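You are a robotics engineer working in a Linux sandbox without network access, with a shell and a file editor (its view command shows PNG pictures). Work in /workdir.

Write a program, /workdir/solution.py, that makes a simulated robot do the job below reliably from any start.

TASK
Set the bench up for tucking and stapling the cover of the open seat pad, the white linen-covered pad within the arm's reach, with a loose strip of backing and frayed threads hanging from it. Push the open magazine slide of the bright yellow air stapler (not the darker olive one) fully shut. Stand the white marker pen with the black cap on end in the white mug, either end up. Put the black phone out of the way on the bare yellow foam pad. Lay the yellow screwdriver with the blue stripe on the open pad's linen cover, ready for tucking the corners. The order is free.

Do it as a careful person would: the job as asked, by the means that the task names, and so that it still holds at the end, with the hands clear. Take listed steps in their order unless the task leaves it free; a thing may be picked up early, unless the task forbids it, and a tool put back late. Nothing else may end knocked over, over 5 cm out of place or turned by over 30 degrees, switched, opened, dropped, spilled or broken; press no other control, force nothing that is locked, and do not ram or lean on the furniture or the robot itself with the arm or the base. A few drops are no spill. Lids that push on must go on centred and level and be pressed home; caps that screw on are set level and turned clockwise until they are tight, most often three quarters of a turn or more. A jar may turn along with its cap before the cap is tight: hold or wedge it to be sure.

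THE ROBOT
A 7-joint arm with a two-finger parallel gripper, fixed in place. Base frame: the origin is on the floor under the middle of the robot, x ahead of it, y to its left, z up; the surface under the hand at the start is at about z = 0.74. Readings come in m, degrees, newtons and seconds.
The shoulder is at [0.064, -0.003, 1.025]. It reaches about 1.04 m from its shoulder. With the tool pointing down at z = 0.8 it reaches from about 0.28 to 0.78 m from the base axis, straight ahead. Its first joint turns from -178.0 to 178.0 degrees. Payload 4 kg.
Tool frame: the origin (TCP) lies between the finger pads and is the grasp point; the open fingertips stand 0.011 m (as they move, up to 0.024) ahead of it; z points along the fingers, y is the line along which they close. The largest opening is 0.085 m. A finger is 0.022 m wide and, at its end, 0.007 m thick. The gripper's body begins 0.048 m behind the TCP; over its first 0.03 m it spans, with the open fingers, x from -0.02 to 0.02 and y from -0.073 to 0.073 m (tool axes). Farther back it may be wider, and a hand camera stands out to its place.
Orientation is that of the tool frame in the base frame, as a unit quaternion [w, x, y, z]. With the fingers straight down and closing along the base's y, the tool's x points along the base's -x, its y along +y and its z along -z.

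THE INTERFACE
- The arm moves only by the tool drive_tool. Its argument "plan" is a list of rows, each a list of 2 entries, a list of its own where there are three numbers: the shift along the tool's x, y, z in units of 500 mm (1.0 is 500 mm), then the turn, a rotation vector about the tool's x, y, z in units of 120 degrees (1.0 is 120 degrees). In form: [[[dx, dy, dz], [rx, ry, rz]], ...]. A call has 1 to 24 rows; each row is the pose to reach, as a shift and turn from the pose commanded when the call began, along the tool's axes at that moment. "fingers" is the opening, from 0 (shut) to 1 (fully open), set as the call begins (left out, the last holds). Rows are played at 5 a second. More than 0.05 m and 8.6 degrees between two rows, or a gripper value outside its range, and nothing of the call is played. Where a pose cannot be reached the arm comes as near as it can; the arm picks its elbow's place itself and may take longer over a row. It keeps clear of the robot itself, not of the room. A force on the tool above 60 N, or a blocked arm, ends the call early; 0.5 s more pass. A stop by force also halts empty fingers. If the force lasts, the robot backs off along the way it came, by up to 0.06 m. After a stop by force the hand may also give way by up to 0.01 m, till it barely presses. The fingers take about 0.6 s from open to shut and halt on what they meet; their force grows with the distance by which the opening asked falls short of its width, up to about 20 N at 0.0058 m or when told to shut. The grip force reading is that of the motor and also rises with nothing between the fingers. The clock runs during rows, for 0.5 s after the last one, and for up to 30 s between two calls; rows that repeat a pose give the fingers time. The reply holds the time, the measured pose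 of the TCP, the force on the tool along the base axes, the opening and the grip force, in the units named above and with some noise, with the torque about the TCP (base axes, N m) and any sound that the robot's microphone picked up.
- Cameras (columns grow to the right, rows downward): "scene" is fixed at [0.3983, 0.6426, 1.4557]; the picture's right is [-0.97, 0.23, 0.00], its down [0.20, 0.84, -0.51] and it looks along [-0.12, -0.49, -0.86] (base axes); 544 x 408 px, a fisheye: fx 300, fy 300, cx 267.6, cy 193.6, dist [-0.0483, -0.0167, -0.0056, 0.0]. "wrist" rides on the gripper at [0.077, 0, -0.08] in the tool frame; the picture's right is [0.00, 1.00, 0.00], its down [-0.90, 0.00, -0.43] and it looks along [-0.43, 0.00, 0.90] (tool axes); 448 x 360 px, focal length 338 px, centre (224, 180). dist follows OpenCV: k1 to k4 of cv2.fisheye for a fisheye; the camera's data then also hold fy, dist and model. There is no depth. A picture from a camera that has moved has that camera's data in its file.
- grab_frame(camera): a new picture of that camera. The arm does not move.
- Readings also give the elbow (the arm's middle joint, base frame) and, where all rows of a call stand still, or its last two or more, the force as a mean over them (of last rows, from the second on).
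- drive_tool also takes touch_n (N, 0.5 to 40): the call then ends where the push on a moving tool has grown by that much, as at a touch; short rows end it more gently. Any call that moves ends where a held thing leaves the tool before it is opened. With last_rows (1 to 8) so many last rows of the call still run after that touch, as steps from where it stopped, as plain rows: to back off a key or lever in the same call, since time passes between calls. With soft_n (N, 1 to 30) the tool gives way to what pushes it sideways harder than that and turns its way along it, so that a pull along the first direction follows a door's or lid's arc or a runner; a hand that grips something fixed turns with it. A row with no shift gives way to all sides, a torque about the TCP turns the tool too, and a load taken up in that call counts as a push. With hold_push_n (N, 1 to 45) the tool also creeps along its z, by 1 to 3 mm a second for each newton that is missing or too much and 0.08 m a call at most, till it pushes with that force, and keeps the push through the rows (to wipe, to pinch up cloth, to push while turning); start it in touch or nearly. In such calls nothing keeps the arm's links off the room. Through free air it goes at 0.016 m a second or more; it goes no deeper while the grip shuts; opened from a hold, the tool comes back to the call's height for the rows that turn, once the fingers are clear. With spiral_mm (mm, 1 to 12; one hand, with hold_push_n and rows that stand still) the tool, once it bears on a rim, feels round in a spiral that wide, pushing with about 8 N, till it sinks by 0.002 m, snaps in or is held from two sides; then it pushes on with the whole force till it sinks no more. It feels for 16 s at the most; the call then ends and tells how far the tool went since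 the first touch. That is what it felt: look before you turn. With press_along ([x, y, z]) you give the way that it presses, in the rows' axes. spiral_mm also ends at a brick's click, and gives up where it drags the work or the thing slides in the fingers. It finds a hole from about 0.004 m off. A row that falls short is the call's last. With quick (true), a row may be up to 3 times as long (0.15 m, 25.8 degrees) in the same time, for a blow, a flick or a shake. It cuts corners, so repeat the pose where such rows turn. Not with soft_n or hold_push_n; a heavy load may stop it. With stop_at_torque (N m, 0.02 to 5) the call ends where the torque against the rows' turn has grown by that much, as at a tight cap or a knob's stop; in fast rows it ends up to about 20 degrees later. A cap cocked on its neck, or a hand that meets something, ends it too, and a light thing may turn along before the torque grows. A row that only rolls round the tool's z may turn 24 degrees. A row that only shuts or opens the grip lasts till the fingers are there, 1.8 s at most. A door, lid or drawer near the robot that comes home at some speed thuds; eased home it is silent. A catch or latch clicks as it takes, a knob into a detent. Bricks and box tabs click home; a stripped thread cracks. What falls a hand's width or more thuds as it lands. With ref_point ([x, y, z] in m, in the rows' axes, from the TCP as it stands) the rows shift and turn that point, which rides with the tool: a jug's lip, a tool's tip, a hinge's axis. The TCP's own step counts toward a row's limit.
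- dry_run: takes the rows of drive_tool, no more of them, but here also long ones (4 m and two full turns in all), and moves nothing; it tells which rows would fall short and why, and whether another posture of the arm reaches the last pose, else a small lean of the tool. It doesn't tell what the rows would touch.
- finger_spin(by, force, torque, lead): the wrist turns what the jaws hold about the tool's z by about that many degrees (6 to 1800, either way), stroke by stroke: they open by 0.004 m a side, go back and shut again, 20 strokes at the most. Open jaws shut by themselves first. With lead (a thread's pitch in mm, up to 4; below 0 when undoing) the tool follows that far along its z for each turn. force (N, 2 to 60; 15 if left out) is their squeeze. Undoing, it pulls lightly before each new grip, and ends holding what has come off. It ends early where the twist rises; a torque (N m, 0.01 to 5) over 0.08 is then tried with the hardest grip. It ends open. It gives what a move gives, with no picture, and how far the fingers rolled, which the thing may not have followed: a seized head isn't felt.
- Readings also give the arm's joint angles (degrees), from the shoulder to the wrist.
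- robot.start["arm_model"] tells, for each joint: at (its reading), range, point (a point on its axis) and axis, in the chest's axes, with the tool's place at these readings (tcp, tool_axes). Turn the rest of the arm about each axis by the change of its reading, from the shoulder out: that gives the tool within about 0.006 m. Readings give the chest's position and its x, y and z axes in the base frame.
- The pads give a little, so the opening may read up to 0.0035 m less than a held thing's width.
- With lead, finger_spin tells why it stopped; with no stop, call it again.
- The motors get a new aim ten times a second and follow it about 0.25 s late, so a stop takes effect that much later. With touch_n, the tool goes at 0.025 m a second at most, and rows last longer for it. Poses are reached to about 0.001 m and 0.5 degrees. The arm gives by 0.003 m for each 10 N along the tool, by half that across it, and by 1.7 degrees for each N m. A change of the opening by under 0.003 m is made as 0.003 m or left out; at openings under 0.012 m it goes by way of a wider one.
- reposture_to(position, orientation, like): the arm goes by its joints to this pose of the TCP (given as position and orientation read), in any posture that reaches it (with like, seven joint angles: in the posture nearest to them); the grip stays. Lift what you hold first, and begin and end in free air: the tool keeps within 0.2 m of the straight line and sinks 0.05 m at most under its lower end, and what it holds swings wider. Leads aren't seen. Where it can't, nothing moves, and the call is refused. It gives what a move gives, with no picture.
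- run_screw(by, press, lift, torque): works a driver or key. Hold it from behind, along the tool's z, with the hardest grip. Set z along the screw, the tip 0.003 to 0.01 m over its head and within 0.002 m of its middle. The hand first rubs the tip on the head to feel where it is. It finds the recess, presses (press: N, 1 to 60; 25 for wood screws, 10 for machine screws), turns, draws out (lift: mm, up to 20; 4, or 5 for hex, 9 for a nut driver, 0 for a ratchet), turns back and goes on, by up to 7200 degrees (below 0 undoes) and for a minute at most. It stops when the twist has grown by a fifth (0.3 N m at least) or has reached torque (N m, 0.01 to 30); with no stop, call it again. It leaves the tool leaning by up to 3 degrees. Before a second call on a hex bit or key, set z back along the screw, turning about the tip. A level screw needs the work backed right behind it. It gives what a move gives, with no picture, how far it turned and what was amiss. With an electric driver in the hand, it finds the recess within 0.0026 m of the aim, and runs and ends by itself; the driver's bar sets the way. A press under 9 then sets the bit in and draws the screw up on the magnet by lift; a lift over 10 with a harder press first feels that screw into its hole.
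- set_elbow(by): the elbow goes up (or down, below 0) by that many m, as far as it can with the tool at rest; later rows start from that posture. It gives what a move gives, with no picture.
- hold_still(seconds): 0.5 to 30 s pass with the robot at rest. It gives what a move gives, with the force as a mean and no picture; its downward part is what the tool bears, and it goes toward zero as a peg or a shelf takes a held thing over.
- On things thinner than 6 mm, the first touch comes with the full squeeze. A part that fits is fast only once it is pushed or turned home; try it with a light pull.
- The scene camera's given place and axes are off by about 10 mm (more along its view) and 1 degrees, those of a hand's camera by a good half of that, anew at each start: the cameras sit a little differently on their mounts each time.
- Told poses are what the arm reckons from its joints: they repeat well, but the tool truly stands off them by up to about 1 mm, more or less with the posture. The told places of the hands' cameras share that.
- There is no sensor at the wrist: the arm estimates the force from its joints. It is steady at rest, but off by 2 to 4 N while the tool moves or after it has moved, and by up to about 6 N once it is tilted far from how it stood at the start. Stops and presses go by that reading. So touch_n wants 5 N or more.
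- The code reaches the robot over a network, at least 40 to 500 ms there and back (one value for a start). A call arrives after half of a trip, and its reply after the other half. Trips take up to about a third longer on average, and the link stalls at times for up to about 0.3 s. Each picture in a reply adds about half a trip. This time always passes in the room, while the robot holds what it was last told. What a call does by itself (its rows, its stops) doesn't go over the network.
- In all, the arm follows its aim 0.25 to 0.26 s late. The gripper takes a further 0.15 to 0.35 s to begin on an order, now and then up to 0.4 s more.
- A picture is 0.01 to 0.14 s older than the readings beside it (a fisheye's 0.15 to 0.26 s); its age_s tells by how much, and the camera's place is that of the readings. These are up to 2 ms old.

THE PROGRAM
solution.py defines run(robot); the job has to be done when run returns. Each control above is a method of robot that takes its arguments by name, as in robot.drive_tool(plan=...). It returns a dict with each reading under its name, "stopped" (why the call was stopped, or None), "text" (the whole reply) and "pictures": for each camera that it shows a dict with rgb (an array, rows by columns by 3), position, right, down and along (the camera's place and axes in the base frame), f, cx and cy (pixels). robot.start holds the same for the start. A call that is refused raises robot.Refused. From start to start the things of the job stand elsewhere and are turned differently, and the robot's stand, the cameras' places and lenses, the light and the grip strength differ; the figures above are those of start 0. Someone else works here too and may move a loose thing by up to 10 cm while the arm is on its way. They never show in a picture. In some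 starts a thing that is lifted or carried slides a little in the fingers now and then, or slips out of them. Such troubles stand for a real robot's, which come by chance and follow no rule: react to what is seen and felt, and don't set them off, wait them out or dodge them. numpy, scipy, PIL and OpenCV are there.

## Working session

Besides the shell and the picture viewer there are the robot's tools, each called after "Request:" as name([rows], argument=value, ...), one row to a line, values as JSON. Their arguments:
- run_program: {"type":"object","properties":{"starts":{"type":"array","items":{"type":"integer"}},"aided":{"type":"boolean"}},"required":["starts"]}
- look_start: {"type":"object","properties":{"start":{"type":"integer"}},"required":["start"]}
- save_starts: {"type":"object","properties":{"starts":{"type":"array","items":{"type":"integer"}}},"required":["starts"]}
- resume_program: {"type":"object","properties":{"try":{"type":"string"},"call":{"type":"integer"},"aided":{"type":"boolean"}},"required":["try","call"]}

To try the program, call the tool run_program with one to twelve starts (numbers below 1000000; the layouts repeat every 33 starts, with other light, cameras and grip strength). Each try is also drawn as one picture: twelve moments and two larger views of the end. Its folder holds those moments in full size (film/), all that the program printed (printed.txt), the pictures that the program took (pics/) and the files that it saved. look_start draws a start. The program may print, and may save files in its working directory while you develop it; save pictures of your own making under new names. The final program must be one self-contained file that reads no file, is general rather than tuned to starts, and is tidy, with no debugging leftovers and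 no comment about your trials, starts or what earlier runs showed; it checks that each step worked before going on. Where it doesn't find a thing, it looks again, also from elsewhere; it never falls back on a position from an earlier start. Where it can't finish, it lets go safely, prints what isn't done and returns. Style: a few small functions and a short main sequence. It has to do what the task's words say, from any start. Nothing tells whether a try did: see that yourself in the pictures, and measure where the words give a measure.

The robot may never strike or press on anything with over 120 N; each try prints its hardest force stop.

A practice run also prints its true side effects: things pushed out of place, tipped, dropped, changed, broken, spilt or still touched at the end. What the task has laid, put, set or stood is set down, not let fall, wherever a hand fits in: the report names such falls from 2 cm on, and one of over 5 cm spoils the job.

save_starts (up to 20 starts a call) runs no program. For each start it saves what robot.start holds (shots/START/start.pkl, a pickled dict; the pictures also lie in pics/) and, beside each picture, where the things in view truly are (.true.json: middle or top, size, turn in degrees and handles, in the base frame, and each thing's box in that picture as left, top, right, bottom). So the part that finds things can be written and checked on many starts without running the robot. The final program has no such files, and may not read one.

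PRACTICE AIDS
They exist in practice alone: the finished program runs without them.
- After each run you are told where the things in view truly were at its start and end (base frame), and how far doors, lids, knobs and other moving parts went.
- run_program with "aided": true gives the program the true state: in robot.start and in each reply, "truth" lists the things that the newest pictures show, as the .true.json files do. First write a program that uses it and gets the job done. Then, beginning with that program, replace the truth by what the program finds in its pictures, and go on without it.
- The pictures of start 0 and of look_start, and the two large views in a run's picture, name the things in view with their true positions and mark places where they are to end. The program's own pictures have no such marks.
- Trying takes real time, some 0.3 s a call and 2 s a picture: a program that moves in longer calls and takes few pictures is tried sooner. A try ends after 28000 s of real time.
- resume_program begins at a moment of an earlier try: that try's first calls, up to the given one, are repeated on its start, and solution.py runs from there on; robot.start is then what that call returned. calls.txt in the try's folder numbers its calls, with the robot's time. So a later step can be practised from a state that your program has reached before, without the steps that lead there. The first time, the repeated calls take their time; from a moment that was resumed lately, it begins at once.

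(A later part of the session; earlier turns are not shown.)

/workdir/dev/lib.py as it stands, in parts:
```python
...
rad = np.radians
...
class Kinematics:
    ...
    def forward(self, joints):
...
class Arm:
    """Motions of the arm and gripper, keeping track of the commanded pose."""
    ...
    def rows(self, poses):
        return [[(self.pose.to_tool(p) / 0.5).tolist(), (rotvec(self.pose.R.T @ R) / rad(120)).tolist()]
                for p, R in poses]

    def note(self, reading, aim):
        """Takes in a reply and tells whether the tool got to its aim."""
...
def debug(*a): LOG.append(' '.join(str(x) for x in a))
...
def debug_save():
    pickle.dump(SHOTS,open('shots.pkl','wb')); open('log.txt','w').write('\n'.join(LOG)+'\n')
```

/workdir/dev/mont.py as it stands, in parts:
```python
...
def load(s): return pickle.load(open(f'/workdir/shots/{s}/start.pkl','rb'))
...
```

Request:
run_program(starts=[3,4,6,7,8,10,11,12,13,14], aided=true)

```text
start 3: the program ran to its end; ended at 261 s after 139 calls; force stops 0; side effects: none; picture: runs/012_start3/film.png
truly, at the start (base frame, m): yellow air stapler magazine slide middle [0.393, 0.297, 0.762], slid to 0.08 (shut 0.0, open 0.11); mobile phone middle [0.518, 0.19, 0.745], turned -23.0 degrees; foam of the bare seat pad top [0.834, 0.623, 0.796], turned -49.0 degrees; marker pen middle [0.617, 0.076, 0.749], turned -23.0 degrees; mug middle [0.754, 0.201, 0.787], turned 30.0 degrees; blue-striped screwdriver middle [0.491, 0.528, 0.755], turned -45.0 degrees; linen cover middle [0.048, 0.754, 0.778], its own corners [[-0.265, 0.604, 0.743], [0.145, 0.461, 0.751], [0.34, 0.859, 0.742], [-0.037, 1.051, 0.742]], 83% lying open; yellow air stapler hose coupler middle [0.325,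 0.339, 0.762], turned -45.0 degrees
truly, at the end (base frame, m): yellow air stapler magazine slide middle [0.449, 0.353, 0.762], slid to -0.0 (shut 0.0, open 0.11); mobile phone middle [0.754, 0.586, 0.801], turned -53.0 degrees; foam of the bare seat pad top [0.834, 0.623, 0.796], turned -49.0 degrees; marker pen middle [0.639, 0.169, 0.748], turned -10.0 degrees; mug middle [0.754, 0.201, 0.787], turned 30.0 degrees; blue-striped screwdriver middle [0.145, 0.706, 0.812], turned 55.0 degrees; linen cover middle [0.048, 0.754, 0.778], its own corners [[-0.266, 0.603, 0.747], [0.145, 0.461, 0.751], [0.34, 0.859, 0.742], [-0.037, 1.051, 0.742]], 83% lying open; loose thread middle [0.596, 0.418, 0.741]
truly, parts that move: yellow air stapler magazine slide slides from 0 (shut) to 110 (open) mm: 80 at the start, -0 to 80 on the way, -0 at the end; yellow air stapler trigger turns from 0 (shut) to 14 (open) degrees: -0 at the start, -0 to -0 on the way, -0 at the end

start 4: the program ran to its end; ended at 257 s after 140 calls; force stops 0; side effects: none; picture: runs/012_start4/film.png
truly, at the start (base frame, m): yellow air stapler magazine slide middle [0.488, -0.068, 0.762], slid to 0.08 (shut 0.0, open 0.11); mobile phone middle [0.544, -0.288, 0.745], turned -141.0 degrees; foam of the bare seat pad top [1.03, -0.15, 0.796], turned -94.0 degrees; marker pen middle [0.541, -0.464, 0.749], turned -81.0 degrees; mug middle [0.663, -0.518, 0.787], turned -104.0 degrees; blue-striped screwdriver middle [0.72, 0.026, 0.755], turned -90.0 degrees; linen cover middle [0.567, 0.499, 0.778], its own corners [[0.24, 0.614, 0.743], [0.428, 0.223, 0.751], [0.848, 0.367, 0.742], [0.717, 0.77, 0.742]], 83% lying open; yellow air stapler hose coupler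 middle [0.469, 0.01, 0.762], turned -90.0 degrees; yellow air stapler trigger middle [0.623, -0.03, 0.762], turned to -0.0 degrees (shut 0.0, open 14.0); yellow air stapler middle [0.595, -0.008, 0.762], turned -90.0 degrees; loose thread middle [0.717, -0.126, 0.741]
truly, at the end (base frame, m): yellow air stapler magazine slide middle [0.568, -0.068, 0.762], slid to -0.0 (shut 0.0, open 0.11); mobile phone middle [0.965, -0.049, 0.801], turned -91.0 degrees; foam of the bare seat pad top [1.03, -0.15, 0.796], turned -94.0 degrees; marker pen middle [0.664, -0.5, 0.814], turned -3.0 degrees; mug middle [0.663, -0.518, 0.787], turned -104.0 degrees; blue-striped screwdriver middle [0.567, 0.46, 0.813], turned -19.0 degrees; linen cover middle [0.567, 0.499, 0.778], its own corners [[0.238, 0.615, 0.747], [0.428, 0.223, 0.75], [0.848, 0.367, 0.742], [0.717, 0.77, 0.742]], 83% lying open; staple strip middle [0.75, -0.79, 0.745], turned -78.0 degrees; pliers middle [0.973, -0.573, 0.748], turned -75.0 degrees
truly, parts that move: yellow air stapler magazine slide slides from 0 (shut) to 110 (open) mm: 80 at the start, -0 to 80 on the way, -0 at the end; yellow air stapler trigger turns from 0 (shut) to 14 (open) degrees: -0 at the start, -0 to -0 on the way, -0 at the end

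start 6: the program ran to its end; ended at 236 s after 141 calls; force stops 0; side effects: none; picture: runs/012_start6/film.png
truly, at the start (base frame, m): yellow air stapler magazine slide middle [0.488, -0.118, 0.762], slid to 0.08 (shut 0.0, open 0.11); mobile phone middle [0.489, -0.276, 0.745], turned -11.0 degrees; foam of the bare seat pad top [1.03, -0.2, 0.796], turned -94.0 degrees; marker pen middle [0.478, -0.544, 0.749], turned 178.0 degrees; mug middle [0.637, -0.582, 0.787], turned -66.0 degrees; blue-striped screwdriver middle [0.904, 0.108, 0.755], turned 0.0 degrees; linen cover middle [0.567, 0.449, 0.778], its own corners [[0.24, 0.564, 0.743], [0.428, 0.173, 0.751], [0.848, 0.317, 0.742], [0.717, 0.719, 0.742]], 83% lying open; yellow air stapler hose coupler middle [0.469, -0.04, 0.762], turned -90.0 degrees; yellow air stapler middle [0.594, -0.059, 0.762], turned -90.0 degrees
truly, at the end (base frame, m): yellow air stapler magazine slide middle [0.568, -0.118, 0.762], slid to -0.0 (shut 0.0, open 0.11); mobile phone middle [0.952, -0.087, 0.8], turned -91.0 degrees; foam of the bare seat pad top [1.03, -0.2, 0.796], turned -94.0 degrees; marker pen middle [0.629, -0.565, 0.814], turned -78.0 degrees; mug middle [0.637, -0.582, 0.787], turned -66.0 degrees; blue-striped screwdriver middle [0.583, 0.403, 0.813], turned 40.0 degrees; linen cover middle [0.567, 0.449, 0.778], its own corners [[0.238, 0.565, 0.747], [0.428, 0.173, 0.75], [0.848, 0.317, 0.742], [0.717, 0.719, 0.742]], 83% lying open; staple strip middle [0.75, -0.84, 0.745], turned -78.0 degrees
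truly, parts that move: yellow air stapler magazine slide slides from 0 (shut) to 110 (open) mm: 80 at the start, -0 to 80 on the way, -0 at the end; yellow air stapler trigger turns from 0 (shut) to 14 (open) degrees: -0 at the start, -0 to -0 on the way, -0 at the end; olive air stapler magazine slide slides from 0 (shut) to 110 (open) mm: 0 at the start, 0 to 0 on the way, 0 at the end

start 7: the program ran to its end; ended at 225 s after 140 calls; force stops 0; side effects: none; picture: runs/012_start7/film.png
truly, at the start (base frame, m): yellow air stapler magazine slide middle [0.464, 0.155, 0.762], slid to 0.08 (shut 0.0, open 0.11); mobile phone middle [0.665, 0.129, 0.745], turned 145.0 degrees; foam of the bare seat pad top [0.905, 0.481, 0.796], turned -49.0 degrees; marker pen middle [0.716, -0.112, 0.749], turned 121.0 degrees; mug middle [0.812, 0.032, 0.787], turned -150.0 degrees; blue-striped screwdriver middle [0.418, 0.41, 0.755], turned -128.0 degrees; linen cover middle [0.119, 0.612, 0.778], its own corners [[-0.194, 0.463, 0.743], [0.216, 0.319, 0.751], [0.41, 0.718, 0.742], [0.033, 0.91, 0.742]], 83% lying open; yellow air stapler hose coupler middle [0.395, 0.198, 0.762], turned -45.0 degrees; yellow air stapler trigger middle [0.532, 0.278, 0.762], turned to -0.0 degrees (shut 0.0, open 14.0); yellow air stapler middle [0.497, 0.273, 0.762], turned -45.0 degrees
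truly, at the end (base frame, m): yellow air stapler magazine slide middle [0.52, 0.212, 0.762], slid to -0.0 (shut 0.0, open 0.11); mobile phone middle [0.819, 0.506, 0.801], turned 114.0 degrees; foam of the bare seat pad top [0.905, 0.481, 0.796], turned -49.0 degrees; marker pen middle [0.825, 0.042, 0.814], turned 45.0 degrees; mug middle [0.812, 0.032, 0.787], turned -150.0 degrees; blue-striped screwdriver middle [0.183, 0.581, 0.813], turned -98.0 degrees; linen cover middle [0.119, 0.612, 0.778], its own corners [[-0.196, 0.462, 0.747], [0.215, 0.319, 0.751], [0.41, 0.718, 0.742], [0.033, 0.91, 0.742]], 83% lying open
truly, parts that move: yellow air stapler magazine slide slides from 0 (shut) to 110 (open) mm: 80 at the start, -0 to 80 on the way, -0 at the end; yellow air stapler trigger turns from 0 (shut) to 14 (open) degrees: -0 at the start, -0 to -0 on the way, -0 at the end; olive air stapler magazine slide slides from 0 (shut) to 110 (open) mm: 0 at the start, 0 to 0 on the way, 0 at the end; olive air stapler trigger turns from 0 (shut) to 14 (open) degrees: -0 at the start, -0 to -0 on the way, -0 at the end

start 8: the program ran to its end; ended at 244 s after 124 calls; force stops 0; side effects: none; picture: runs/012_start8/film.png
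truly, at the start (base frame, m): yellow air stapler magazine slide middle [0.367, -0.251, 0.762], slid to 0.08 (shut 0.0, open 0.11); mobile phone middle [0.344, -0.43, 0.745], turned -158.0 degrees; foam of the bare seat pad top [0.693, -0.693, 0.796], turned -139.0 degrees; marker pen middle [0.281, -0.595, 0.749], turned 26.0 degrees; mug middle [0.119, -0.551, 0.787], turned -36.0 degrees; blue-striped screwdriver middle [0.559, -0.146, 0.755], turned 143.0 degrees; linen cover middle [0.824, 0.093, 0.778], its own corners [[0.675, 0.406, 0.743], [0.531, -0.003, 0.751], [0.93, -0.198, 0.742], [1.122, 0.179, 0.742]], 83% lying open; yellow air stapler hose coupler middle [0.41, -0.183, 0.762], turned -135.0 degrees
truly, at the end (base frame, m): yellow air stapler magazine slide middle [0.424, -0.308, 0.762], slid to -0.0 (shut 0.0, open 0.11); mobile phone middle [0.302, -0.439, 0.745], turned -141.0 degrees; foam of the bare seat pad top [0.693, -0.693, 0.796], turned -139.0 degrees; marker pen middle [0.101, -0.539, 0.814], turned 178.0 degrees; mug middle [0.119, -0.551, 0.787], turned -36.0 degrees; blue-striped screwdriver middle [0.725, 0.14, 0.811], turned 73.0 degrees; linen cover middle [0.824, 0.093, 0.778], its own corners [[0.674, 0.408, 0.747], [0.531, -0.003, 0.751], [0.93, -0.198, 0.742], [1.122, 0.179, 0.742]], 83% lying open
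truly, parts that move: yellow air stapler magazine slide slides from 0 (shut) to 110 (open) mm: 80 at the start, -0 to 80 on the way, -0 at the end; yellow air stapler trigger turns from 0 (shut) to 14 (open) degrees: -0 at the start, -0 to -0 on the way, -0 at the end; olive air stapler magazine slide slides from 0 (shut) to 110 (open) mm: 0 at the start, 0 to 0 on the way, 0 at the end

start 10: the program ran to its end; ended at 265 s after 126 calls; force stops 0; side effects: none; picture: runs/012_start10/film.png
truly, at the start (base frame, m): yellow air stapler magazine slide middle [0.322, 0.297, 0.762], slid to 0.08 (shut 0.0, open 0.11); mobile phone middle [0.431, 0.191, 0.745], turned 145.0 degrees; foam of the bare seat pad top [0.763, 0.623, 0.796], turned -49.0 degrees; marker pen middle [0.602, 0.258, 0.749], turned -130.0 degrees; mug middle [0.64, 0.105, 0.787], turned 51.0 degrees; blue-striped screwdriver middle [0.222, 0.516, 0.755], turned -133.0 degrees; linen cover middle [-0.023, 0.754, 0.778], its own corners [[-0.336, 0.604, 0.743], [0.074, 0.461, 0.751], [0.269, 0.859, 0.742], [-0.108, 1.051, 0.742]], 83% lying open; yellow air stapler hose coupler middle [0.254, 0.339, 0.762], turned -45.0 degrees; yellow air stapler middle [0.356, 0.415, 0.762], turned -45.0 degrees; yellow air stapler trigger middle [0.39, 0.42, 0.762], turned to -0.0 degrees (shut 0.0, open 14.0); loose thread middle [0.525, 0.418, 0.741]
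truly, at the end (base frame, m): yellow air stapler magazine slide middle [0.379, 0.353, 0.762], slid to -0.0 (shut 0.0, open 0.11); mobile phone middle [0.431, 0.191, 0.745], turned 145.0 degrees; marker pen middle [0.561, 0.319, 0.748], turned -131.0 degrees; mug middle [0.64, 0.105, 0.787], turned 51.0 degrees; blue-striped screwdriver middle [-0.065, 0.668, 0.812], turned 167.0 degrees; linen cover middle [-0.023, 0.754, 0.778], its own corners [[-0.337, 0.603, 0.747], [0.074, 0.461, 0.751], [0.269, 0.859, 0.742], [-0.108, 1.051, 0.742]], 83% lying open
truly, parts that move: yellow air stapler magazine slide slides from 0 (shut) to 110 (open) mm: 80 at the start, -0 to 80 on the way, -0 at the end; yellow air stapler trigger turns from 0 (shut) to 14 (open) degrees: -0 at the start, -0 to -0 on the way, -0 at the end; olive air stapler magazine slide slides from 0 (shut) to 110 (open) mm: 0 at the start, 0 to 0 on the way, 0 at the end

start 11: the program ran to its end; ended at 231 s after 141 calls; force stops 0; side effects: none; picture: runs/012_start11/film.png
truly, at the start (base frame, m): yellow air stapler magazine slide middle [0.534, 0.155, 0.762], slid to 0.08 (shut 0.0, open 0.11); mobile phone middle [0.692, 0.059, 0.745], turned 47.0 degrees; foam of the bare seat pad top [0.976, 0.481, 0.796], turned -49.0 degrees; marker pen middle [0.769, -0.104, 0.749], turned 30.0 degrees; mug middle [0.788, 0.154, 0.787], turned -113.0 degrees; blue-striped screwdriver middle [0.632, 0.386, 0.755], turned -45.0 degrees; linen cover middle [0.19, 0.612, 0.778], its own corners [[-0.123, 0.463, 0.743], [0.286, 0.319, 0.751], [0.481, 0.718, 0.742], [0.104, 0.91, 0.742]], 83% lying open; yellow air stapler hose coupler middle [0.466, 0.198, 0.762],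 turned -45.0 degrees; yellow air stapler middle [0.568, 0.273, 0.762], turned -45.0 degrees
truly, at the end (base frame, m): yellow air stapler magazine slide middle [0.591, 0.212, 0.762], slid to -0.0 (shut 0.0, open 0.11); mobile phone middle [0.859, 0.507, 0.801], turned 127.0 degrees; foam of the bare seat pad top [0.976, 0.481, 0.796], turned -49.0 degrees; marker pen middle [0.793, 0.172, 0.814], turned -32.0 degrees; mug middle [0.788, 0.154, 0.787], turned -113.0 degrees; blue-striped screwdriver middle [0.205, 0.645, 0.813], turned 5.0 degrees; linen cover middle [0.19, 0.612, 0.778], its own corners [[-0.125, 0.462, 0.747], [0.286, 0.319, 0.751], [0.481, 0.718, 0.742], [0.104, 0.91, 0.742]], 83% lying open; loose thread middle [0.737, 0.277, 0.741]; yellow air stapler trigger middle [0.603, 0.278, 0.762], turned to -0.0 degrees (shut 0.0, open 14.0); yellow air stapler middle [0.568, 0.273, 0.762], turned -45.0 degrees; yellow air stapler hose coupler middle [0.466, 0.198, 0.762], turned -45.0 degrees
truly, parts that move: yellow air stapler magazine slide slides from 0 (shut) to 110 (open) mm: 80 at the start, -0 to 80 on the way, -0 at the end; yellow air stapler trigger turns from 0 (shut) to 14 (open) degrees: -0 at the start, -0 to -0 on the way, -0 at the end; olive air stapler magazine slide slides from 0 (shut) to 110 (open) mm: 0 at the start, 0 to 0 on the way, 0 at the end

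start 12: the program ran to its end; ended at 255 s after 121 calls; force stops 0; side effects: none; picture: runs/012_start12/film.png
truly, at the start (base frame, m): yellow air stapler magazine slide middle [0.438, -0.068, 0.762], slid to 0.08 (shut 0.0, open 0.11); mobile phone middle [0.45, -0.212, 0.745], turned 81.0 degrees; foam of the bare seat pad top [0.98, -0.15, 0.796], turned -94.0 degrees; marker pen middle [0.48, -0.45, 0.749], turned -88.0 degrees; mug middle [0.619, -0.329, 0.787], turned 2.0 degrees; blue-striped screwdriver middle [0.788, 0.154, 0.755], turned -16.0 degrees; linen cover middle [0.517, 0.499, 0.778], its own corners [[0.19, 0.614, 0.743], [0.378, 0.223, 0.751], [0.798, 0.367, 0.742], [0.667, 0.769, 0.742]], 83% lying open; backing strip middle [0.288, 0.424, 0.718], its own corners [[0.207, 0.59, 0.681], [0.32, 0.242, 0.681], [0.368, 0.258, 0.753], [0.255, 0.606, 0.753]], 60% lying open; yellow air stapler hose coupler middle [0.419, 0.01, 0.762], turned -90.0 degrees
truly, at the end (base frame, m): yellow air stapler magazine slide middle [0.518, -0.068, 0.762], slid to -0.0 (shut 0.0, open 0.11); mobile phone middle [0.45, -0.212, 0.745], turned 81.0 degrees; foam of the bare seat pad top [0.98, -0.15, 0.796], turned -94.0 degrees; marker pen middle [0.599, -0.329, 0.814], turned 20.0 degrees; mug middle [0.619, -0.329, 0.787], turned 2.0 degrees; blue-striped screwdriver middle [0.533, 0.453, 0.814], turned 14.0 degrees; linen cover middle [0.517, 0.499, 0.778], its own corners [[0.188, 0.615, 0.747], [0.378, 0.223, 0.751], [0.798, 0.367, 0.742], [0.667, 0.769, 0.742]], 83% lying open; loose thread middle [0.667, -0.126, 0.741]; yellow air stapler middle [0.545, -0.009, 0.762], turned -90.0 degrees
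truly, parts that move: yellow air stapler magazine slide slides from 0 (shut) to 110 (open) mm: 80 at the start, -0 to 80 on the way, -0 at the end; yellow air stapler trigger turns from 0 (shut) to 14 (open) degrees: -0 at the start, -0 to -0 on the way, -0 at the end; olive air stapler magazine slide slides from 0 (shut) to 110 (open) mm: 0 at the start, 0 to 0 on the way, 0 at the end

start 13: the program ran to its end; ended at 186 s after 105 calls; force stops 0; side effects: none; picture: runs/012_start13/film.png
truly, at the start (base frame, m): yellow air stapler magazine slide middle [0.438, -0.018, 0.762], slid to 0.08 (shut 0.0, open 0.11); mobile phone middle [0.482, -0.15, 0.745], turned 80.0 degrees; foam of the bare seat pad top [0.98, -0.1, 0.796], turned -94.0 degrees; marker pen middle [0.478, -0.37, 0.749], turned -25.0 degrees; mug middle [0.589, -0.255, 0.787], turned 180.0 degrees; blue-striped screwdriver middle [0.48, 0.185, 0.755], turned 165.0 degrees; linen cover middle [0.517, 0.549, 0.778], its own corners [[0.19, 0.664, 0.743], [0.378, 0.273, 0.751], [0.798, 0.417, 0.742], [0.667, 0.819, 0.742]], 83% lying open
truly, at the end (base frame, m): yellow air stapler magazine slide middle [0.518, -0.018, 0.762], slid to -0.0 (shut 0.0, open 0.11); mobile phone middle [0.462, -0.188, 0.745], turned 83.0 degrees; foam of the bare seat pad top [0.98, -0.1, 0.796], turned -94.0 degrees; marker pen middle [0.476, -0.371, 0.749], turned -25.0 degrees; mug middle [0.589, -0.255, 0.787], turned 180.0 degrees; linen cover middle [0.517, 0.549, 0.778], its own corners [[0.188, 0.665, 0.747], [0.378, 0.273, 0.751], [0.798, 0.417, 0.742], [0.667, 0.819, 0.742]], 83% lying open; yellow air stapler middle [0.545, 0.041, 0.762], turned -90.0 degrees
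truly, parts that move: yellow air stapler magazine slide slides from 0 (shut) to 110 (open) mm: 80 at the start, -0 to 80 on the way, -0 at the end; yellow air stapler trigger turns from 0 (shut) to 14 (open) degrees: -0 at the start, -0 to -0 on the way, -0 at the end; olive air stapler magazine slide slides from 0 (shut) to 110 (open) mm: 0 at the start, 0 to 0 on the way, 0 at the end

start 14: the program ran to its end; ended at 235 s after 140 calls; force stops 0; side effects: none; picture: runs/012_start14/film.png
truly, at the start (base frame, m): yellow air stapler magazine slide middle [0.488, 0.232, 0.762], slid to 0.08 (shut 0.0, open 0.11); mobile phone middle [0.603, 0.103, 0.745], turned -90.0 degrees; foam of the bare seat pad top [1.03, 0.15, 0.796], turned -94.0 degrees; marker pen middle [0.484, 0.082, 0.749], turned -89.0 degrees; mug middle [0.671, -0.144, 0.787], turned 15.0 degrees; blue-striped screwdriver middle [0.533, 0.45, 0.755], turned 174.0 degrees; linen cover middle [0.567, 0.799, 0.778], its own corners [[0.24, 0.914, 0.743], [0.428, 0.523, 0.751], [0.848, 0.667, 0.742], [0.717, 1.069, 0.742]], 83% lying open; yellow air stapler hose coupler middle [0.469, 0.31, 0.762], turned -90.0 degrees; yellow air stapler trigger middle [0.623, 0.27, 0.762], turned to -0.0 degrees (shut 0.0, open 14.0); yellow air stapler middle [0.595, 0.291, 0.762], turned -90.0 degrees; loose thread middle [0.717, 0.174, 0.741]
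truly, at the end (base frame, m): yellow air stapler magazine slide middle [0.568, 0.232, 0.762], slid to -0.0 (shut 0.0, open 0.11); mobile phone middle [0.939, 0.048, 0.8], turned -90.0 degrees; foam of the bare seat pad top [1.03, 0.15, 0.796], turned -94.0 degrees; marker pen middle [0.653, -0.147, 0.814], turned -64.0 degrees; mug middle [0.671, -0.144, 0.787], turned 15.0 degrees; blue-striped screwdriver middle [0.537, 0.737, 0.813], turned -116.0 degrees; linen cover middle [0.567, 0.799, 0.778], its own corners [[0.238, 0.915, 0.747], [0.428, 0.523, 0.751], [0.848, 0.667, 0.742], [0.717, 1.069, 0.742]], 83% lying open
truly, parts that move: yellow air stapler magazine slide slides from 0 (shut) to 110 (open) mm: 80 at the start, -0 to 80 on the way, -0 at the end; yellow air stapler trigger turns from 0 (shut) to 14 (open) degrees: -0 at the start, -0 to -0 on the way, -0 at the end
```

```bash
cd /workdir && for s in 3 8 10 12 13; do echo "=== $s"; grep -E "TROUBLE|MOVED|GRIP|NOT ARR|REFUSED|CARRY|down|touch|left the" runs/012_start$s/log.txt | cut -c1-210; done
```

```text
=== 3
down True
GRIP 0.0297
   t=115.3 [0.1071, 0.6531, 0.8239] F [-0.9, -2.6, 2.8] w 0.0297 [80, 60, -16, 51, 14, 70, -38] NOT ARRIVED 0.0079 0.2 stopped in row 7: the force on the tool changed by as much as was aske 
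   t=118.1 [0.1072, 0.6527, 0.8236] F [0.2, -2.8, 0.6] w 0.0297 [80, 60, -16, 51, 14, 70, -38] NOT ARRIVED 0.0076 0.4 stopped in row 4: the force on the tool changed by as much as was aske 
touch True dz -0.0024
  shot 20 held down screwdriver
MOVED screwdriver [ 0.491  0.528 -0.785  0.74 ] [0.145 0.706 0.96  0.796] tcp [0.107 0.653 0.934] after screwdriver
down True
GRIP 0.0801
   t=180.2 [0.7542, 0.5862, 0.814] F [-1.0, 0.5, 0.1] w 0.0801 [38, 75, -11, 31, 20, 35, -13] NOT ARRIVED 0.0100 0.5 stopped in row 7: the force on the tool changed by as much as was aske 
   t=182.9 [0.7541, 0.5852, 0.8141] F [0.6, -1.3, 1.5] w 0.0801 [38, 76, -11, 30, 20, 36, -12] NOT ARRIVED 0.0100 0.3 stopped in row 4: the force on the tool changed by as much as was aske 
touch True dz 0.0000
  shot 28 held down phone
MOVED phone [0.518 0.19  1.169 0.74 ] [0.754 0.586 0.646 0.794] tcp [0.698 0.543 0.899] after phone
down True
GRIP 0.0
touch False dz -0.0100
  shot 38 held down marker
MOVED marker [ 0.617  0.076 -0.401  0.74 ] [ 0.639  0.169 -0.175  0.736] tcp [0.656 0.13  0.927] after marker
=== 8
down True
GRIP 0.0295
   t=124.3 [0.7127, 0.0917, 0.8258] F [-0.2, 1.1, 1.8] w 0.0295 [15, 60, 18, 50, -16, 72, -107] NOT ARRIVED 0.0099 0.4 stopped in row 7: the force on the tool changed by as much as was aske 
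   t=127.2 [0.7111, 0.09, 0.8257] F [0.8, 0.7, 0.0] w 0.0295 [14, 59, 18, 51, -16, 71, -107] NOT ARRIVED 0.0098 0.1 stopped in row 4: the force on the tool changed by as much as was aske 
touch True dz -0.0003
  shot 20 held down screwdriver
MOVED screwdriver [ 0.559 -0.146  2.496  0.74 ] [0.725 0.14  1.274 0.795] tcp [0.711 0.09  0.936] after screwdriver
   t=168.6 [0.3422, -0.4256, 0.7662] F [0.5, 1.0, -1.0] w 0.0848 [-31, 46, 27, 128, 14, -24, -38] NOT ARRIVED 0.0093 0.3 stopped in row 5: the force on the tool changed by as much as was aske 
down False
   t=175.2 [0.3434, -0.4283, 0.7765] F [0.1, 0.4, 20.5] w 0.0 [-31, 45, 27, 128, 14, -25, -38] NOT ARRIVED 0.0107 1.3  
GRIP 0.0
   t=177.0 [0.3419, -0.4262, 0.786] F [0.3, 1.2, -1.8] w 0.0 [-32, 42, 26, 127, 16, -19, -38] NOT ARRIVED 0.0126 1.0 stopped in row 3: the held thing left the tool; the commanded pose is  
TROUBLE phone the arm was stopped on its way
MOVED phone [ 0.344 -0.43  -1.187  0.74 ] [ 0.302 -0.439 -0.89   0.74 ] tcp [ 0.269 -0.562  0.965] view marker
down True
GRIP 0.02
   t=225.7 [0.1236, -0.5421, 0.8657] F [2.4, -0.4, 0.4] w 0.02 [-64, 67, -11, 56, 54, 102, 41] NOT ARRIVED 0.0107 0.2 stopped in row 7: the force on the tool changed by as much as was aske 
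   t=228.7 [0.1238, -0.5415, 0.8658] F [1.8, 0.6, -0.9] w 0.02 [-64, 67, -10, 56, 54, 102, 41] NOT ARRIVED 0.0108 0.2 stopped in row 5: the force on the tool changed by as much as was aske 
touch True dz 0.0008
  shot 33 held down marker
MOVED marker [ 0.281 -0.595  0.454  0.74 ] [ 0.101 -0.539  3.107  0.747] tcp [ 0.219 -0.548  0.921] after marker
=== 10
down True
GRIP 0.0296
   t=130.3 [-0.015, 0.6563, 0.8246] F [0.2, 1.3, 2.4] w 0.0296 [102, 60, 14, 50, -12, 71, -103] NOT ARRIVED 0.0086 0.4 stopped in row 7: the force on the tool changed by as much as was aske 
   t=133.5 [-0.0143, 0.6561, 0.8253] F [0.1, 1.5, 0.7] w 0.0296 [101, 60, 14, 50, -13, 71, -103] NOT ARRIVED 0.0093 0.4 stopped in row 4: the force on the tool changed by as much as was aske 
touch True dz -0.0007
  shot 20 held down screwdriver
MOVED screwdriver [ 0.222  0.516 -2.321  0.74 ] [-0.065  0.668  2.915  0.796] tcp [-0.014  0.656  0.935] after screwdriver
REFUSED 3 [-0.059  0.633  1.051] [100.  29.  -0.  73.  -0.  53.   0.] it found no way there; nothing moved
REFUSED 2 [-0.059  0.633  1.051] [100.  29.  -0.  73.  -0.  53.   0.] it found no way there; nothing moved
REFUSED 1 [-0.059  0.633  1.051] [100.  29.  -0.  73.  -0.  53.   0.] it found no way there; nothing moved
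REFUSED 0 [-0.05   0.642  1.042] [100.  32.   1.  67.  -1.  58. -13.] it found no way there; nothing moved
TROUBLE no way to a pose (it found no way there; nothing moved)
REFUSED 3 [0.472 0.25  0.98 ] [  38.   65.    0.   49.   11.  105. -164.] it found no way there; nothing moved
REFUSED 2 [0.472 0.25  0.98 ] [  38.   65.    0.   49.   11.  105. -164.] it found no way there; nothing moved
REFUSED 1 [0.472 0.25  0.98 ] [  38.   65.    0.   49.   11.  105. -164.] it found no way there; nothing moved
REFUSED 0 [0.472 0.25  0.98 ] [  38.   65.    0.   49.   11.  105. -164.] it found no way there; nothing moved
TROUBLE phone no way to a pose (it found no way there; nothing moved)
down True
GRIP 0.0
touch False dz -0.0100
  shot 31 held down marker
MOVED marker [ 0.602  0.258 -2.269  0.74 ] [ 0.561  0.319 -2.286  0.736] tcp [0.55  0.157 0.927] after marker
=== 12
down True
GRIP 0.0295
   t=134.1 [0.48, 0.4407, 0.8286] F [1.7, -0.9, -0.1] w 0.0295 [47, 47, -4, 78, 12, 48, -43] NOT ARRIVED 0.0111 0.2 stopped in row 7: the force on the tool changed by as much as was aske 
   t=137.4 [0.4805, 0.4403, 0.8284] F [2.0, -0.7, 1.0] w 0.0295 [47, 47, -4, 78, 12, 48, -43] NOT ARRIVED 0.0109 0.3 stopped in row 4: the force on the tool changed by as much as was aske 
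touch True dz 0.0009
  shot 20 held down screwdriver
MOVED screwdriver [ 0.788  0.154 -0.279  0.74 ] [0.533 0.453 0.244 0.796] tcp [0.462 0.436 0.937] after screwdriver
REFUSED 3 [ 0.513 -0.222  0.98 ] [ -22.   64.    0.   45.    7.  105. -168.] it found no way there; nothing moved
REFUSED 2 [ 0.513 -0.222  0.98 ] [ -22.   64.    0.   45.    7.  105. -168.] it found no way there; nothing moved
REFUSED 1 [ 0.513 -0.222  0.98 ] [ -22.   64.    0.   45.    7.  105. -168.] it found no way there; nothing moved
REFUSED 0 [ 0.513 -0.222  0.98 ] [ -22.   64.    0.   45.    7.  105. -168.] it found no way there; nothing moved
TROUBLE phone no way to a pose (it found no way there; nothing moved)
down True
GRIP 0.0168
   t=234.9 [0.5834, -0.3372, 0.8656] F [-0.6, -1.3, 2.7] w 0.0168 [-78, 60, -35, 91, -53, 38, -53] NOT ARRIVED 0.0106 0.3 stopped in row 7: the force on the tool changed by as much as was aske 
   t=238.3 [0.5823, -0.3367, 0.8658] F [0.2, -0.9, 1.9] w 0.0168 [-78, 60, -35, 91, -54, 38, -52] NOT ARRIVED 0.0108 0.2 stopped in row 4: the force on the tool changed by as much as was aske 
touch True dz 0.0008
  shot 31 held down marker
MOVED marker [ 0.48  -0.45  -1.536  0.74 ] [ 0.599 -0.329  0.349  0.747] tcp [ 0.494 -0.372  0.921] after marker
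=== 13
down True
GRIP 0.0296
   t=103.1 [0.4022, 0.564, 0.8236] F [-1.5, -1.5, 1.9] w 0.0296 [50, 62, -24, 50, 23, 72, 35] NOT ARRIVED 0.0077 0.4 stopped in row 7: the force on the tool changed by as much as was aske 
   t=105.6 [0.4005, 0.5648, 0.8237] F [-0.3, -0.7, 1.1] w 0.0296 [50, 62, -24, 49, 22, 72, 36] NOT ARRIVED 0.0078 0.3 stopped in row 4: the force on the tool changed by as much as was aske 
touch True dz -0.0023
  shot 20 held down screwdriver
MOVED screwdriver [0.48  0.185 2.88  0.74 ] [ 0.413  0.514 -1.309  0.795] tcp [0.401 0.565 0.934] after screwdriver
   t=144.6 [0.4857, -0.1509, 0.765] F [-1.0, 0.2, 1.2] w 0.0851 [-5, 62, 25, 71, -15, 81, -160] NOT ARRIVED 0.0084 0.3 stopped in row 5: the force on the tool changed by as much as was aske 
down False
   t=147.4 [0.4903, -0.154, 0.7765] F [1.6, -2.9, 19.4] w 0.0 [-5, 61, 26, 70, -15, 82, -160] NOT ARRIVED 0.0128 0.6  
GRIP 0.0
   t=148.7 [0.4767, -0.1471, 0.7858] F [-0.5, 0.0, -1.9] w 0.0 [-5, 59, 26, 72, -15, 83, -159] NOT ARRIVED 0.0132 0.9  
TROUBLE phone the arm was stopped on its way
MOVED phone [ 0.482 -0.15   2.967  0.74 ] [ 0.462 -0.188  3.019  0.74 ] tcp [ 0.452 -0.347  0.965] view marker
down True
GRIP 0.0166
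   t=184.1 [0.432, -0.3485, 0.8025] F [1.0, 0.0, -0.7] w 0.0 [-48, 36, 4, 122, 68, -16, -46] NOT ARRIVED 0.0059 0.1 stopped in row 5: the held thing left the tool; the commanded pose is  
TROUBLE marker the arm was stopped on its way
```

```bash
cd /workdir && python - <<'E'
import pickle
d=pickle.load(open('shots/10/start.pkl','rb'))
print(d['arm_model'])
E
cat > /tmp/probe.py <<'E'

def run(robot):
    a=Arm(robot); m=a.model
    def rp(q,tag=''):
        q=rad(q); p=m.forward(q)[0]
        x,y,zz,w=Rotation.from_matrix(p.R).as_quat().tolist()
        try:
            rep=robot.reposture_to(position=p.p.tolist(),orientation=[w,x,y,zz],like=np.degrees(q).tolist()); a.note(rep,p); debug('OK ',np.degrees(q).round(),np.round(rep['joint angles']))
        except robot.Refused as e:
            debug('REF',np.degrees(q).round(),p.p.round(3),'| dry:',robot.dry_run(plan=a.rows([p]))['text'][:400].replace('\n',' '))
    for q in ([38,55,0,49,11,90,-100],[38,55,0,49,11,105,-100],[38,55,0,49,11,112,-100],[38,55,0,49,11,90,-100],[38,55,0,49,11,90,-150],[38,55,0,49,11,90,-160],[38,55,0,49,11,90,-165],[38,55,0,49,11,90,-170],[38,55,0,49,11,90,-150],[38,55,0,49,11,97,-150],[38,55,0,49,11,102,-150],[38,55,0,49,11,107,-150],[38,55,0,49,11,100,-164],[38,55,0,49,11,105,-164],[38,45,0,49,11,90,-80],[60,29,0,73,0,53,0],[80,29,0,73,0,53,0],[90,29,0,73,0,53,0],[95,29,0,73,0,53,0],[100,29,0,73,0,53,0],[105,29,0,73,0,53,0],[100,45,0,60,0,70,0],[110,45,0,60,0,70,0],[120,45,0,60,0,70,0]): rp(q)
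    debug_save()
E
cat dev/lib.py /tmp/probe.py > solution.py
```

```text
{'at': [66.57, 17.55, -2.84, 83.03, 0.87, 79.48, 110.53], 'range': [[-175.0, 175.0], [-126.0, 126.0], [-175.0, 175.0], [2.0, 145.0], [-175.0, 175.0], [-117.0, 117.0], [-175.0, 175.0]], 'point': [[0.06, 0.0, -0.1284], [0.0649, -0.0021, 0.0], [0.096, 0.0535, 0.2006], [0.1153, 0.114, 0.4013], [0.1813, 0.3081, 0.3632], [0.2177, 0.4057, 0.3437], [0.2175, 0.4056, 0.1763]], 'axis': [[0.0, 0.0, 1.0], [-0.9175, 0.3977, 0.0], [-0.1199, -0.2767, -0.9534], [-0.9352, 0.3539, 0.0149], [-0.3453, -0.9204, 0.1833], [-0.9363, 0.3513, 0.0], [0.0003, 0.0006, 1.0]], 'slides': [False, False, False, False, False, False, False], 'tcp': [0.2175, 0.4055, 0.0342], 'tool_axes': [[-1.0, 0.0006, 0.0003], [0.0006, 1.0, -0.0006], [-0.0003, -0.0006, -1.0]]}
```

Request:
run_program(starts=[10], aided=true)

```text
start 10: the program ran to its end; ended at 58 s after 27 calls; force stops 0; side effects: none; picture: runs/013_start10/film.png
truly, at the start (base frame, m): yellow air stapler magazine slide middle [0.322, 0.297, 0.762], slid to 0.08 (shut 0.0, open 0.11); mobile phone middle [0.431, 0.191, 0.745], turned 145.0 degrees; foam of the bare seat pad top [0.763, 0.623, 0.796], turned -49.0 degrees; marker pen middle [0.602, 0.258, 0.749], turned -130.0 degrees; mug middle [0.64, 0.105, 0.787], turned 51.0 degrees; blue-striped screwdriver middle [0.222, 0.516, 0.755], turned -133.0 degrees; linen cover middle [-0.023, 0.754, 0.778], its own corners [[-0.336, 0.604, 0.743], [0.074, 0.461, 0.751], [0.269, 0.859, 0.742], [-0.108, 1.051, 0.742]], 83% lying open; yellow air stapler hose coupler middle [0.254, 0.339, 0.762], turned -45.0 degrees; yellow air stapler middle [0.356, 0.415, 0.762], turned -45.0 degrees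; yellow air stapler trigger middle [0.39, 0.42, 0.762], turned to -0.0 degrees (shut 0.0, open 14.0); loose thread middle [0.525, 0.418, 0.741]
truly, at the end (base frame, m): yellow air stapler magazine slide middle [0.322, 0.297, 0.762], slid to 0.08 (shut 0.0, open 0.11); mobile phone middle [0.431, 0.191, 0.745], turned 145.0 degrees; foam of the bare seat pad top [0.763, 0.623, 0.796], turned -49.0 degrees; marker pen middle [0.602, 0.258, 0.749], turned -130.0 degrees; mug middle [0.64, 0.105, 0.787], turned 51.0 degrees; blue-striped screwdriver middle [0.222, 0.516, 0.755], turned -133.0 degrees; linen cover middle [-0.023, 0.754, 0.778], its own corners [[-0.336, 0.604, 0.743], [0.074, 0.461, 0.751], [0.269, 0.859, 0.742], [-0.108, 1.051, 0.742]], 83% lying open; backing strip middle [-0.132, 0.539, 0.718], its own corners [[-0.307, 0.599, 0.681], [0.02, 0.433, 0.681], [0.043, 0.478, 0.753], [-0.284, 0.644, 0.753]], 60% lying open; olive air stapler magazine slide middle [-0.301, 0.958, 0.762], slid to 0.0 (shut 0.0, open 0.11)
truly, parts that move: yellow air stapler magazine slide slides from 0 (shut) to 110 (open) mm: 80 at the start, 80 to 80 on the way, 80 at the end; yellow air stapler trigger turns from 0 (shut) to 14 (open) degrees: -0 at the start, -0 to -0 on the way, -0 at the end; olive air stapler magazine slide slides from 0 (shut) to 110 (open) mm: 0 at the start, 0 to 0 on the way, 0 at the end
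```

```bash
cd /workdir && grep -v "^   t" runs/013_start10/log.txt | cut -c1-480
```

```text
OK  [  38.   55.    0.   49.   11.   90. -100.] [ 39.  55.   2.  49.  10.  90. -99.]
OK  [  38.   55.    0.   49.   11.  105. -100.] [ 39.  55.   3.  50.   9. 104. -99.]
OK  [  38.   55.    0.   49.   11.  112. -100.] [ 39.  55.   2.  49.  10. 112. -99.]
OK  [  38.   55.    0.   49.   11.   90. -100.] [ 39.  55.   2.  49.  10.  90. -99.]
OK  [  38.   55.    0.   49.   11.   90. -150.] [  40.   55.    4.   49.    8.   90. -149.]
OK  [  38.   55.    0.   49.   11.   90. -160.] [  39.   55.    2.   49.   10.   90. -159.]
OK  [  38.   55.    0.   49.   11.   90. -165.] [  38.   55.   -0.   49.   11.   90. -165.]
OK  [  38.   55.    0.   49.   11.   90. -170.] [  38.   55.    1.   48.   10.   90. -170.]
OK  [  38.   55.    0.   49.   11.   90. -150.] [  38.   55.   -0.   49.   11.   90. -150.]
OK  [  38.   55.    0.   49.   11.   97. -150.] [  38.   55.    0.   50.   11.   96. -150.]
OK  [  38.   55.    0.   49.   11.  102. -150.] [  38.   55.    1.   49.   10.  102. -150.]
OK  [  38.   55.    0.   49.   11.  107. -150.] [  38.   55.    1.   49.   10.  107. -150.]
OK  [  38.   55.    0.   49.   11.  100. -164.] [  39.   55.    2.   49.    9.  100. -163.]
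OK  [  38.   55.    0.   49.   11.  105. -164.] [  39.   55.    3.   49.    9.  105. -163.]
OK  [ 38.  45.   0.  49.  11.  90. -80.] [ 38.  45.   1.  49.  11.  90. -80.]
OK  [60. 29.  0. 73.  0. 53.  0.] [60. 29. -1. 73.  0. 53. -0.]
OK  [80. 29.  0. 73.  0. 53.  0.] [79. 29. -1. 73.  1. 53. -1.]
OK  [90. 29.  0. 73.  0. 53.  0.] [89. 29. -1. 73.  1. 53. -1.]
OK  [95. 29.  0. 73.  0. 53.  0.] [93. 29. -3. 73.  2. 53. -2.]
REF [100.  29.   0.  73.   0.  53.   0.] [-0.053  0.632  1.047] | dry: every row is in reach
REF [105.  29.   0.  73.   0.  53.   0.] [-0.108  0.62   1.047] | dry: every row is in reach
OK  [100.  45.   0.  60.   0.  70.   0.] [99. 45. -2. 60.  1. 70. -1.]
OK  [110.  45.   0.  60.   0.  70.   0.] [109.  45.  -2.  60.   2.  70.  -1.]
REF [120.  45.   0.  60.   0.  70.   0.] [-0.256  0.543  0.933] | dry: every row is in reach
```

```bash
cd /workdir && grep -B3 -A3 -E "REFUSED" runs/012_start10/log.txt | cut -c1-200 | tail -22;  grep -B3 -A2 -E "REFUSED" runs/012_start12/log.txt | cut -c1-200; grep -h -c REFUSED runs/012*/log.txt; grep -h -E "REFUSED|CARRY" runs/012_start{3,4,6,7,8,11,13,14}/log.txt
```

```text
   t=148.9 [-0.0278, 0.6582, 1.0148] F [1.4, 3.1, 0.7] w 0.0852 [100, 42, 6, 52, -5, 73, -53]   
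REFUSED 2 [-0.059  0.633  1.051] [100.  29.  -0.  73.  -0.  53.   0.] it found no way there; nothing moved
   t=151.9 [-0.0411, 0.6487, 1.033] F [0.6, 2.6, -1.1] w 0.0852 [99, 36, 1, 62, -2, 64, -27]   
REFUSED 1 [-0.059  0.633  1.051] [100.  29.  -0.  73.  -0.  53.   0.] it found no way there; nothing moved
REFUSED 0 [-0.05   0.642  1.042] [100.  32.   1.  67.  -1.  58. -13.] it found no way there; nothing moved
TROUBLE no way to a pose (it found no way there; nothing moved)
   t=155.6 [-0.0625, 0.6551, 1.0528] F [0.2, 1.4, -1.5] w 0.0852 [100, 36, 0, 59, 0, 65, 0]   
  shot 22 placed screwdriver
--
  shot 23 view phone
plan phone [array([1., 0., 0.]), array([40.,  0.]), array([  38.,   65.,    0.,   49.,   11.,  105., -164.]), array([0.733, 0.565, 0.814]), array([ 41.,  66.,  -0.,  44.,   8.,  30., -12.])] 2.18
   t=171.4 [0.3995, 0.1742, 0.9799] F [-0.4, 1.6, -0.3] w 0.0852 [37, -1, 10, 127, -1, 28, 1]   
REFUSED 3 [0.472 0.25  0.98 ] [  38.   65.    0.   49.   11.  105. -164.] it found no way there; nothing moved
   t=177.2 [0.4622, 0.2273, 0.9797] F [-0.6, 0.7, -0.1] w 0.0852 [38, 28, 6, 82, 5, 76, -80]   
REFUSED 2 [0.472 0.25  0.98 ] [  38.   65.    0.   49.   11.  105. -164.] it found no way there; nothing moved
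   t=180.8 [0.4756, 0.2444, 0.9797] F [-1.8, 0.6, -0.5] w 0.0852 [38, 43, 4, 59, 7, 99, -120]   
REFUSED 1 [0.472 0.25  0.98 ] [  38.   65.    0.   49.   11.  105. -164.] it found no way there; nothing moved
   t=183.5 [0.4781, 0.2514, 0.9798] F [-0.4, 0.7, 0.8] w 0.0852 [39, 51, 5, 47, 8, 112, -139]   
REFUSED 0 [0.472 0.25  0.98 ] [  38.   65.    0.   49.   11.  105. -164.] it found no way there; nothing moved
TROUBLE phone no way to a pose (it found no way there; nothing moved)
   t=186.0 [0.4788, 0.2508, 0.9802] F [0.1, 0.6, 0.4] w 0.0852 [39, 51, 5, 47, 8, 112, -139]   
   t=194.2 [0.5697, 0.243, 0.9801] F [0.4, 2.1, 0.0] w 0.0852 [24, 22, -2, 97, 1, 35, -1]   
  shot 23 view phone
plan phone [array([0.884, 0.   , 0.   ]), array([35.,  0.]), array([ -22.,   64.,    0.,   45.,    7.,  105., -168.]), array([ 0.925, -0.074,  0.814]), array([-4., 67., -0., 38.,  5., 40., -8.])] 2.26
   t=167.3 [0.4186, -0.1951, 0.9805] F [1.6, -1.2, -0.2] w 0.0853 [-21, 3, 8, 124, -1, 28, 1]   
REFUSED 3 [ 0.513 -0.222  0.98 ] [ -22.   64.    0.   45.    7.  105. -168.] it found no way there; nothing moved
   t=173.3 [0.4956, -0.2214, 0.9801] F [-0.4, -0.1, -0.5] w 0.0853 [-20, 30, 6, 79, 2, 75, -81]   
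REFUSED 2 [ 0.513 -0.222  0.98 ] [ -22.   64.    0.   45.    7.  105. -168.] it found no way there; nothing moved
   t=177.2 [0.514, -0.2253, 0.9797] F [1.0, 0.2, 0.5] w 0.0853 [-21, 45, 3, 55, 5, 99, -124]   
REFUSED 1 [ 0.513 -0.222  0.98 ] [ -22.   64.    0.   45.    7.  105. -168.] it found no way there; nothing moved
   t=180.0 [0.518, -0.2255, 0.9803] F [1.3, -0.6, -1.0] w 0.0853 [-20, 53, 6, 42, 4, 112, -142]   
REFUSED 0 [ 0.513 -0.222  0.98 ] [ -22.   64.    0.   45.    7.  105. -168.] it found no way there; nothing moved
TROUBLE phone no way to a pose (it found no way there; nothing moved)
   t=182.5 [0.5179, -0.2255, 0.9801] F [1.3, -0.6, -1.0] w 0.0853 [-20, 53, 6, 42, 4, 112, -142]   
8
0
4
0
0
0
0
0
0
0
```

```bash
cd /workdir && cat > dev/tagsheet.py <<'E'
import sys,pickle,cv2,glob,numpy as np
def load(pat='/workdir/runs/012_*'):
    return {r.split('/')[-1]:pickle.load(open(r+'/shots.pkl','rb')) for r in sorted(glob.glob(pat)) if glob.glob(r+'/shots.pkl')}
def sheet(ims,cols,out='/workdir/viz/a.png'):
    ims=list(ims)
    while len(ims)%cols: ims.append(np.zeros_like(ims[0]))
    cv2.imwrite(out,np.vstack([np.hstack(ims[i:i+cols]) for i in range(0,len(ims),cols)]))
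if __name__=='__main__':
    pat,cols,scale,tags=sys.argv[1],int(sys.argv[2]),float(sys.argv[3]),sys.argv[4:]
    ims=[]
    for r,S in load('/workdir/runs/'+pat).items():
        for i,s in enumerate(S):
            if s['tag'] in tags:
                im=cv2.resize(s['pic']['rgb'][:,:,::-1],None,fx=scale,fy=scale,interpolation=cv2.INTER_AREA)
                cv2.putText(im,'%s %d %s'%(r[9:],i,s['tag']),(3,12),0,0.4,(0,0,255),1); ims.append(im)
    sheet(ims,cols)
E
python dev/tagsheet.py '012_start[4678]' 6 0.7 'held grip marker' 'held over marker' 'held in marker' 'held down marker' 'after marker' 'placed marker'
```

```text
(no output)
```

View /workdir/viz/a.png

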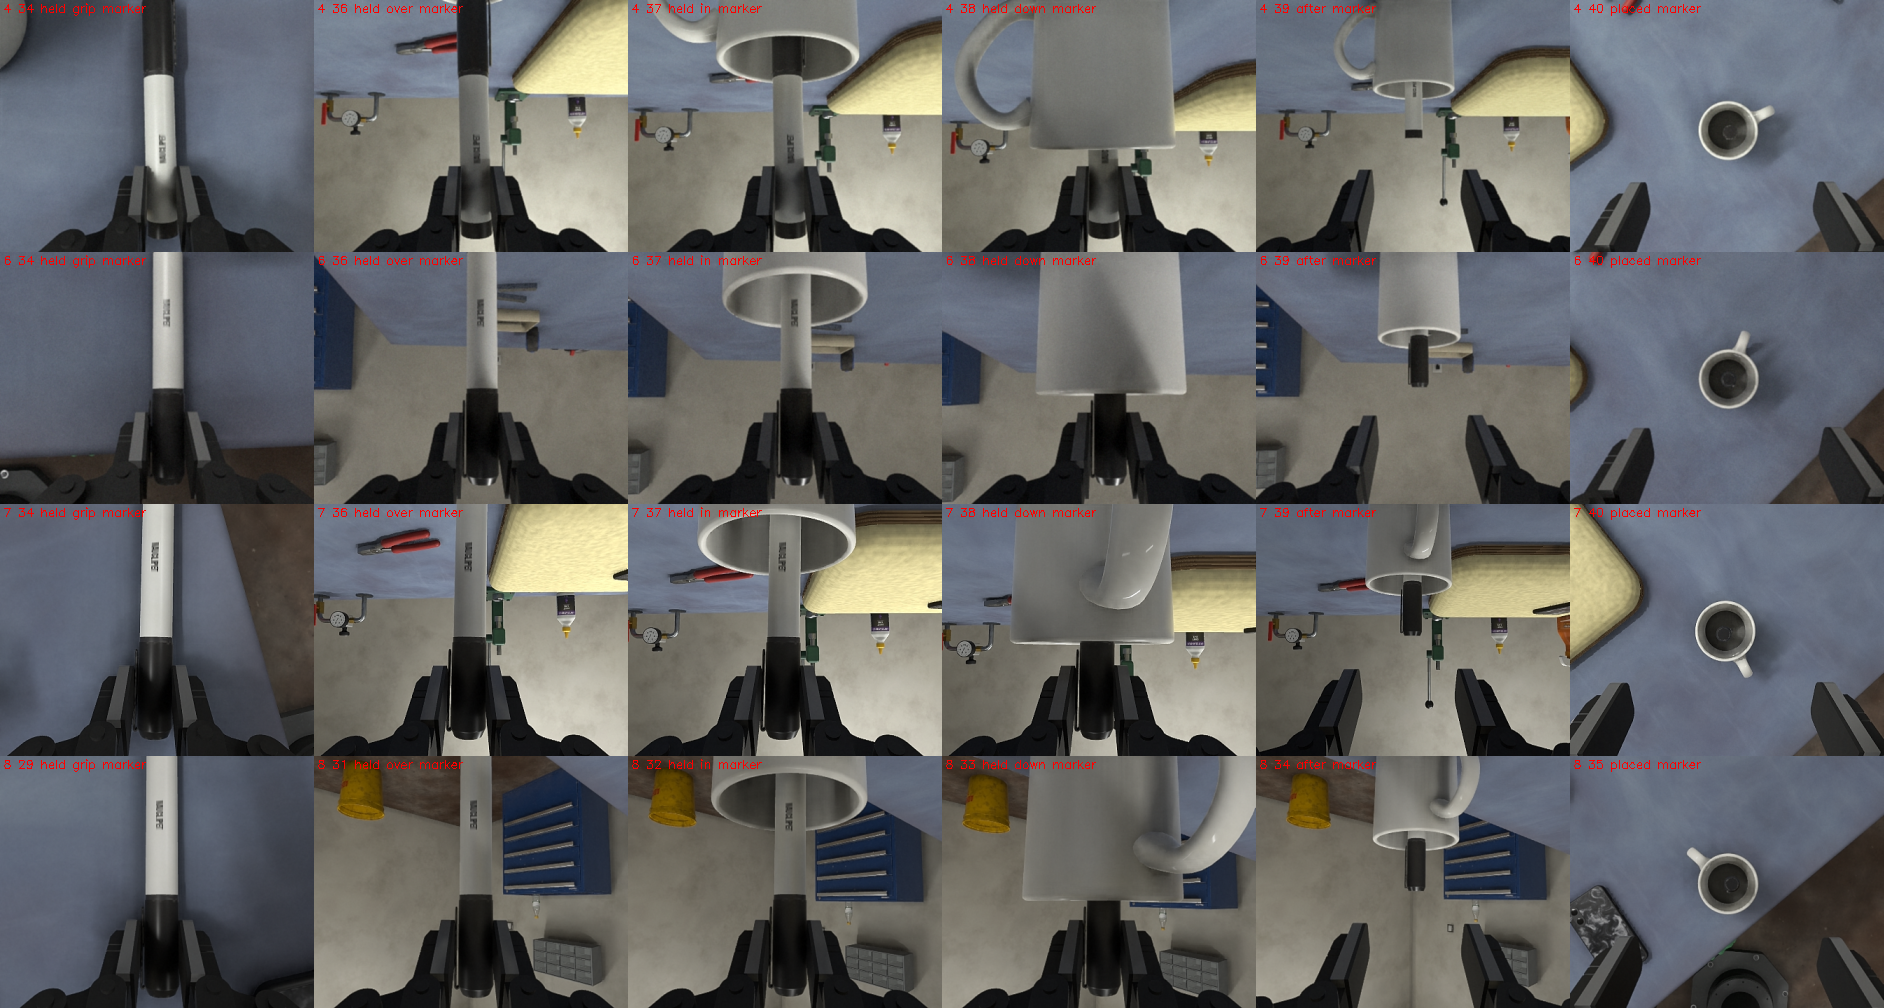

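```bash
cd /workdir && python dev/tagsheet.py '012_*' 8 0.52 'survey'
```

```text
(no output)
```

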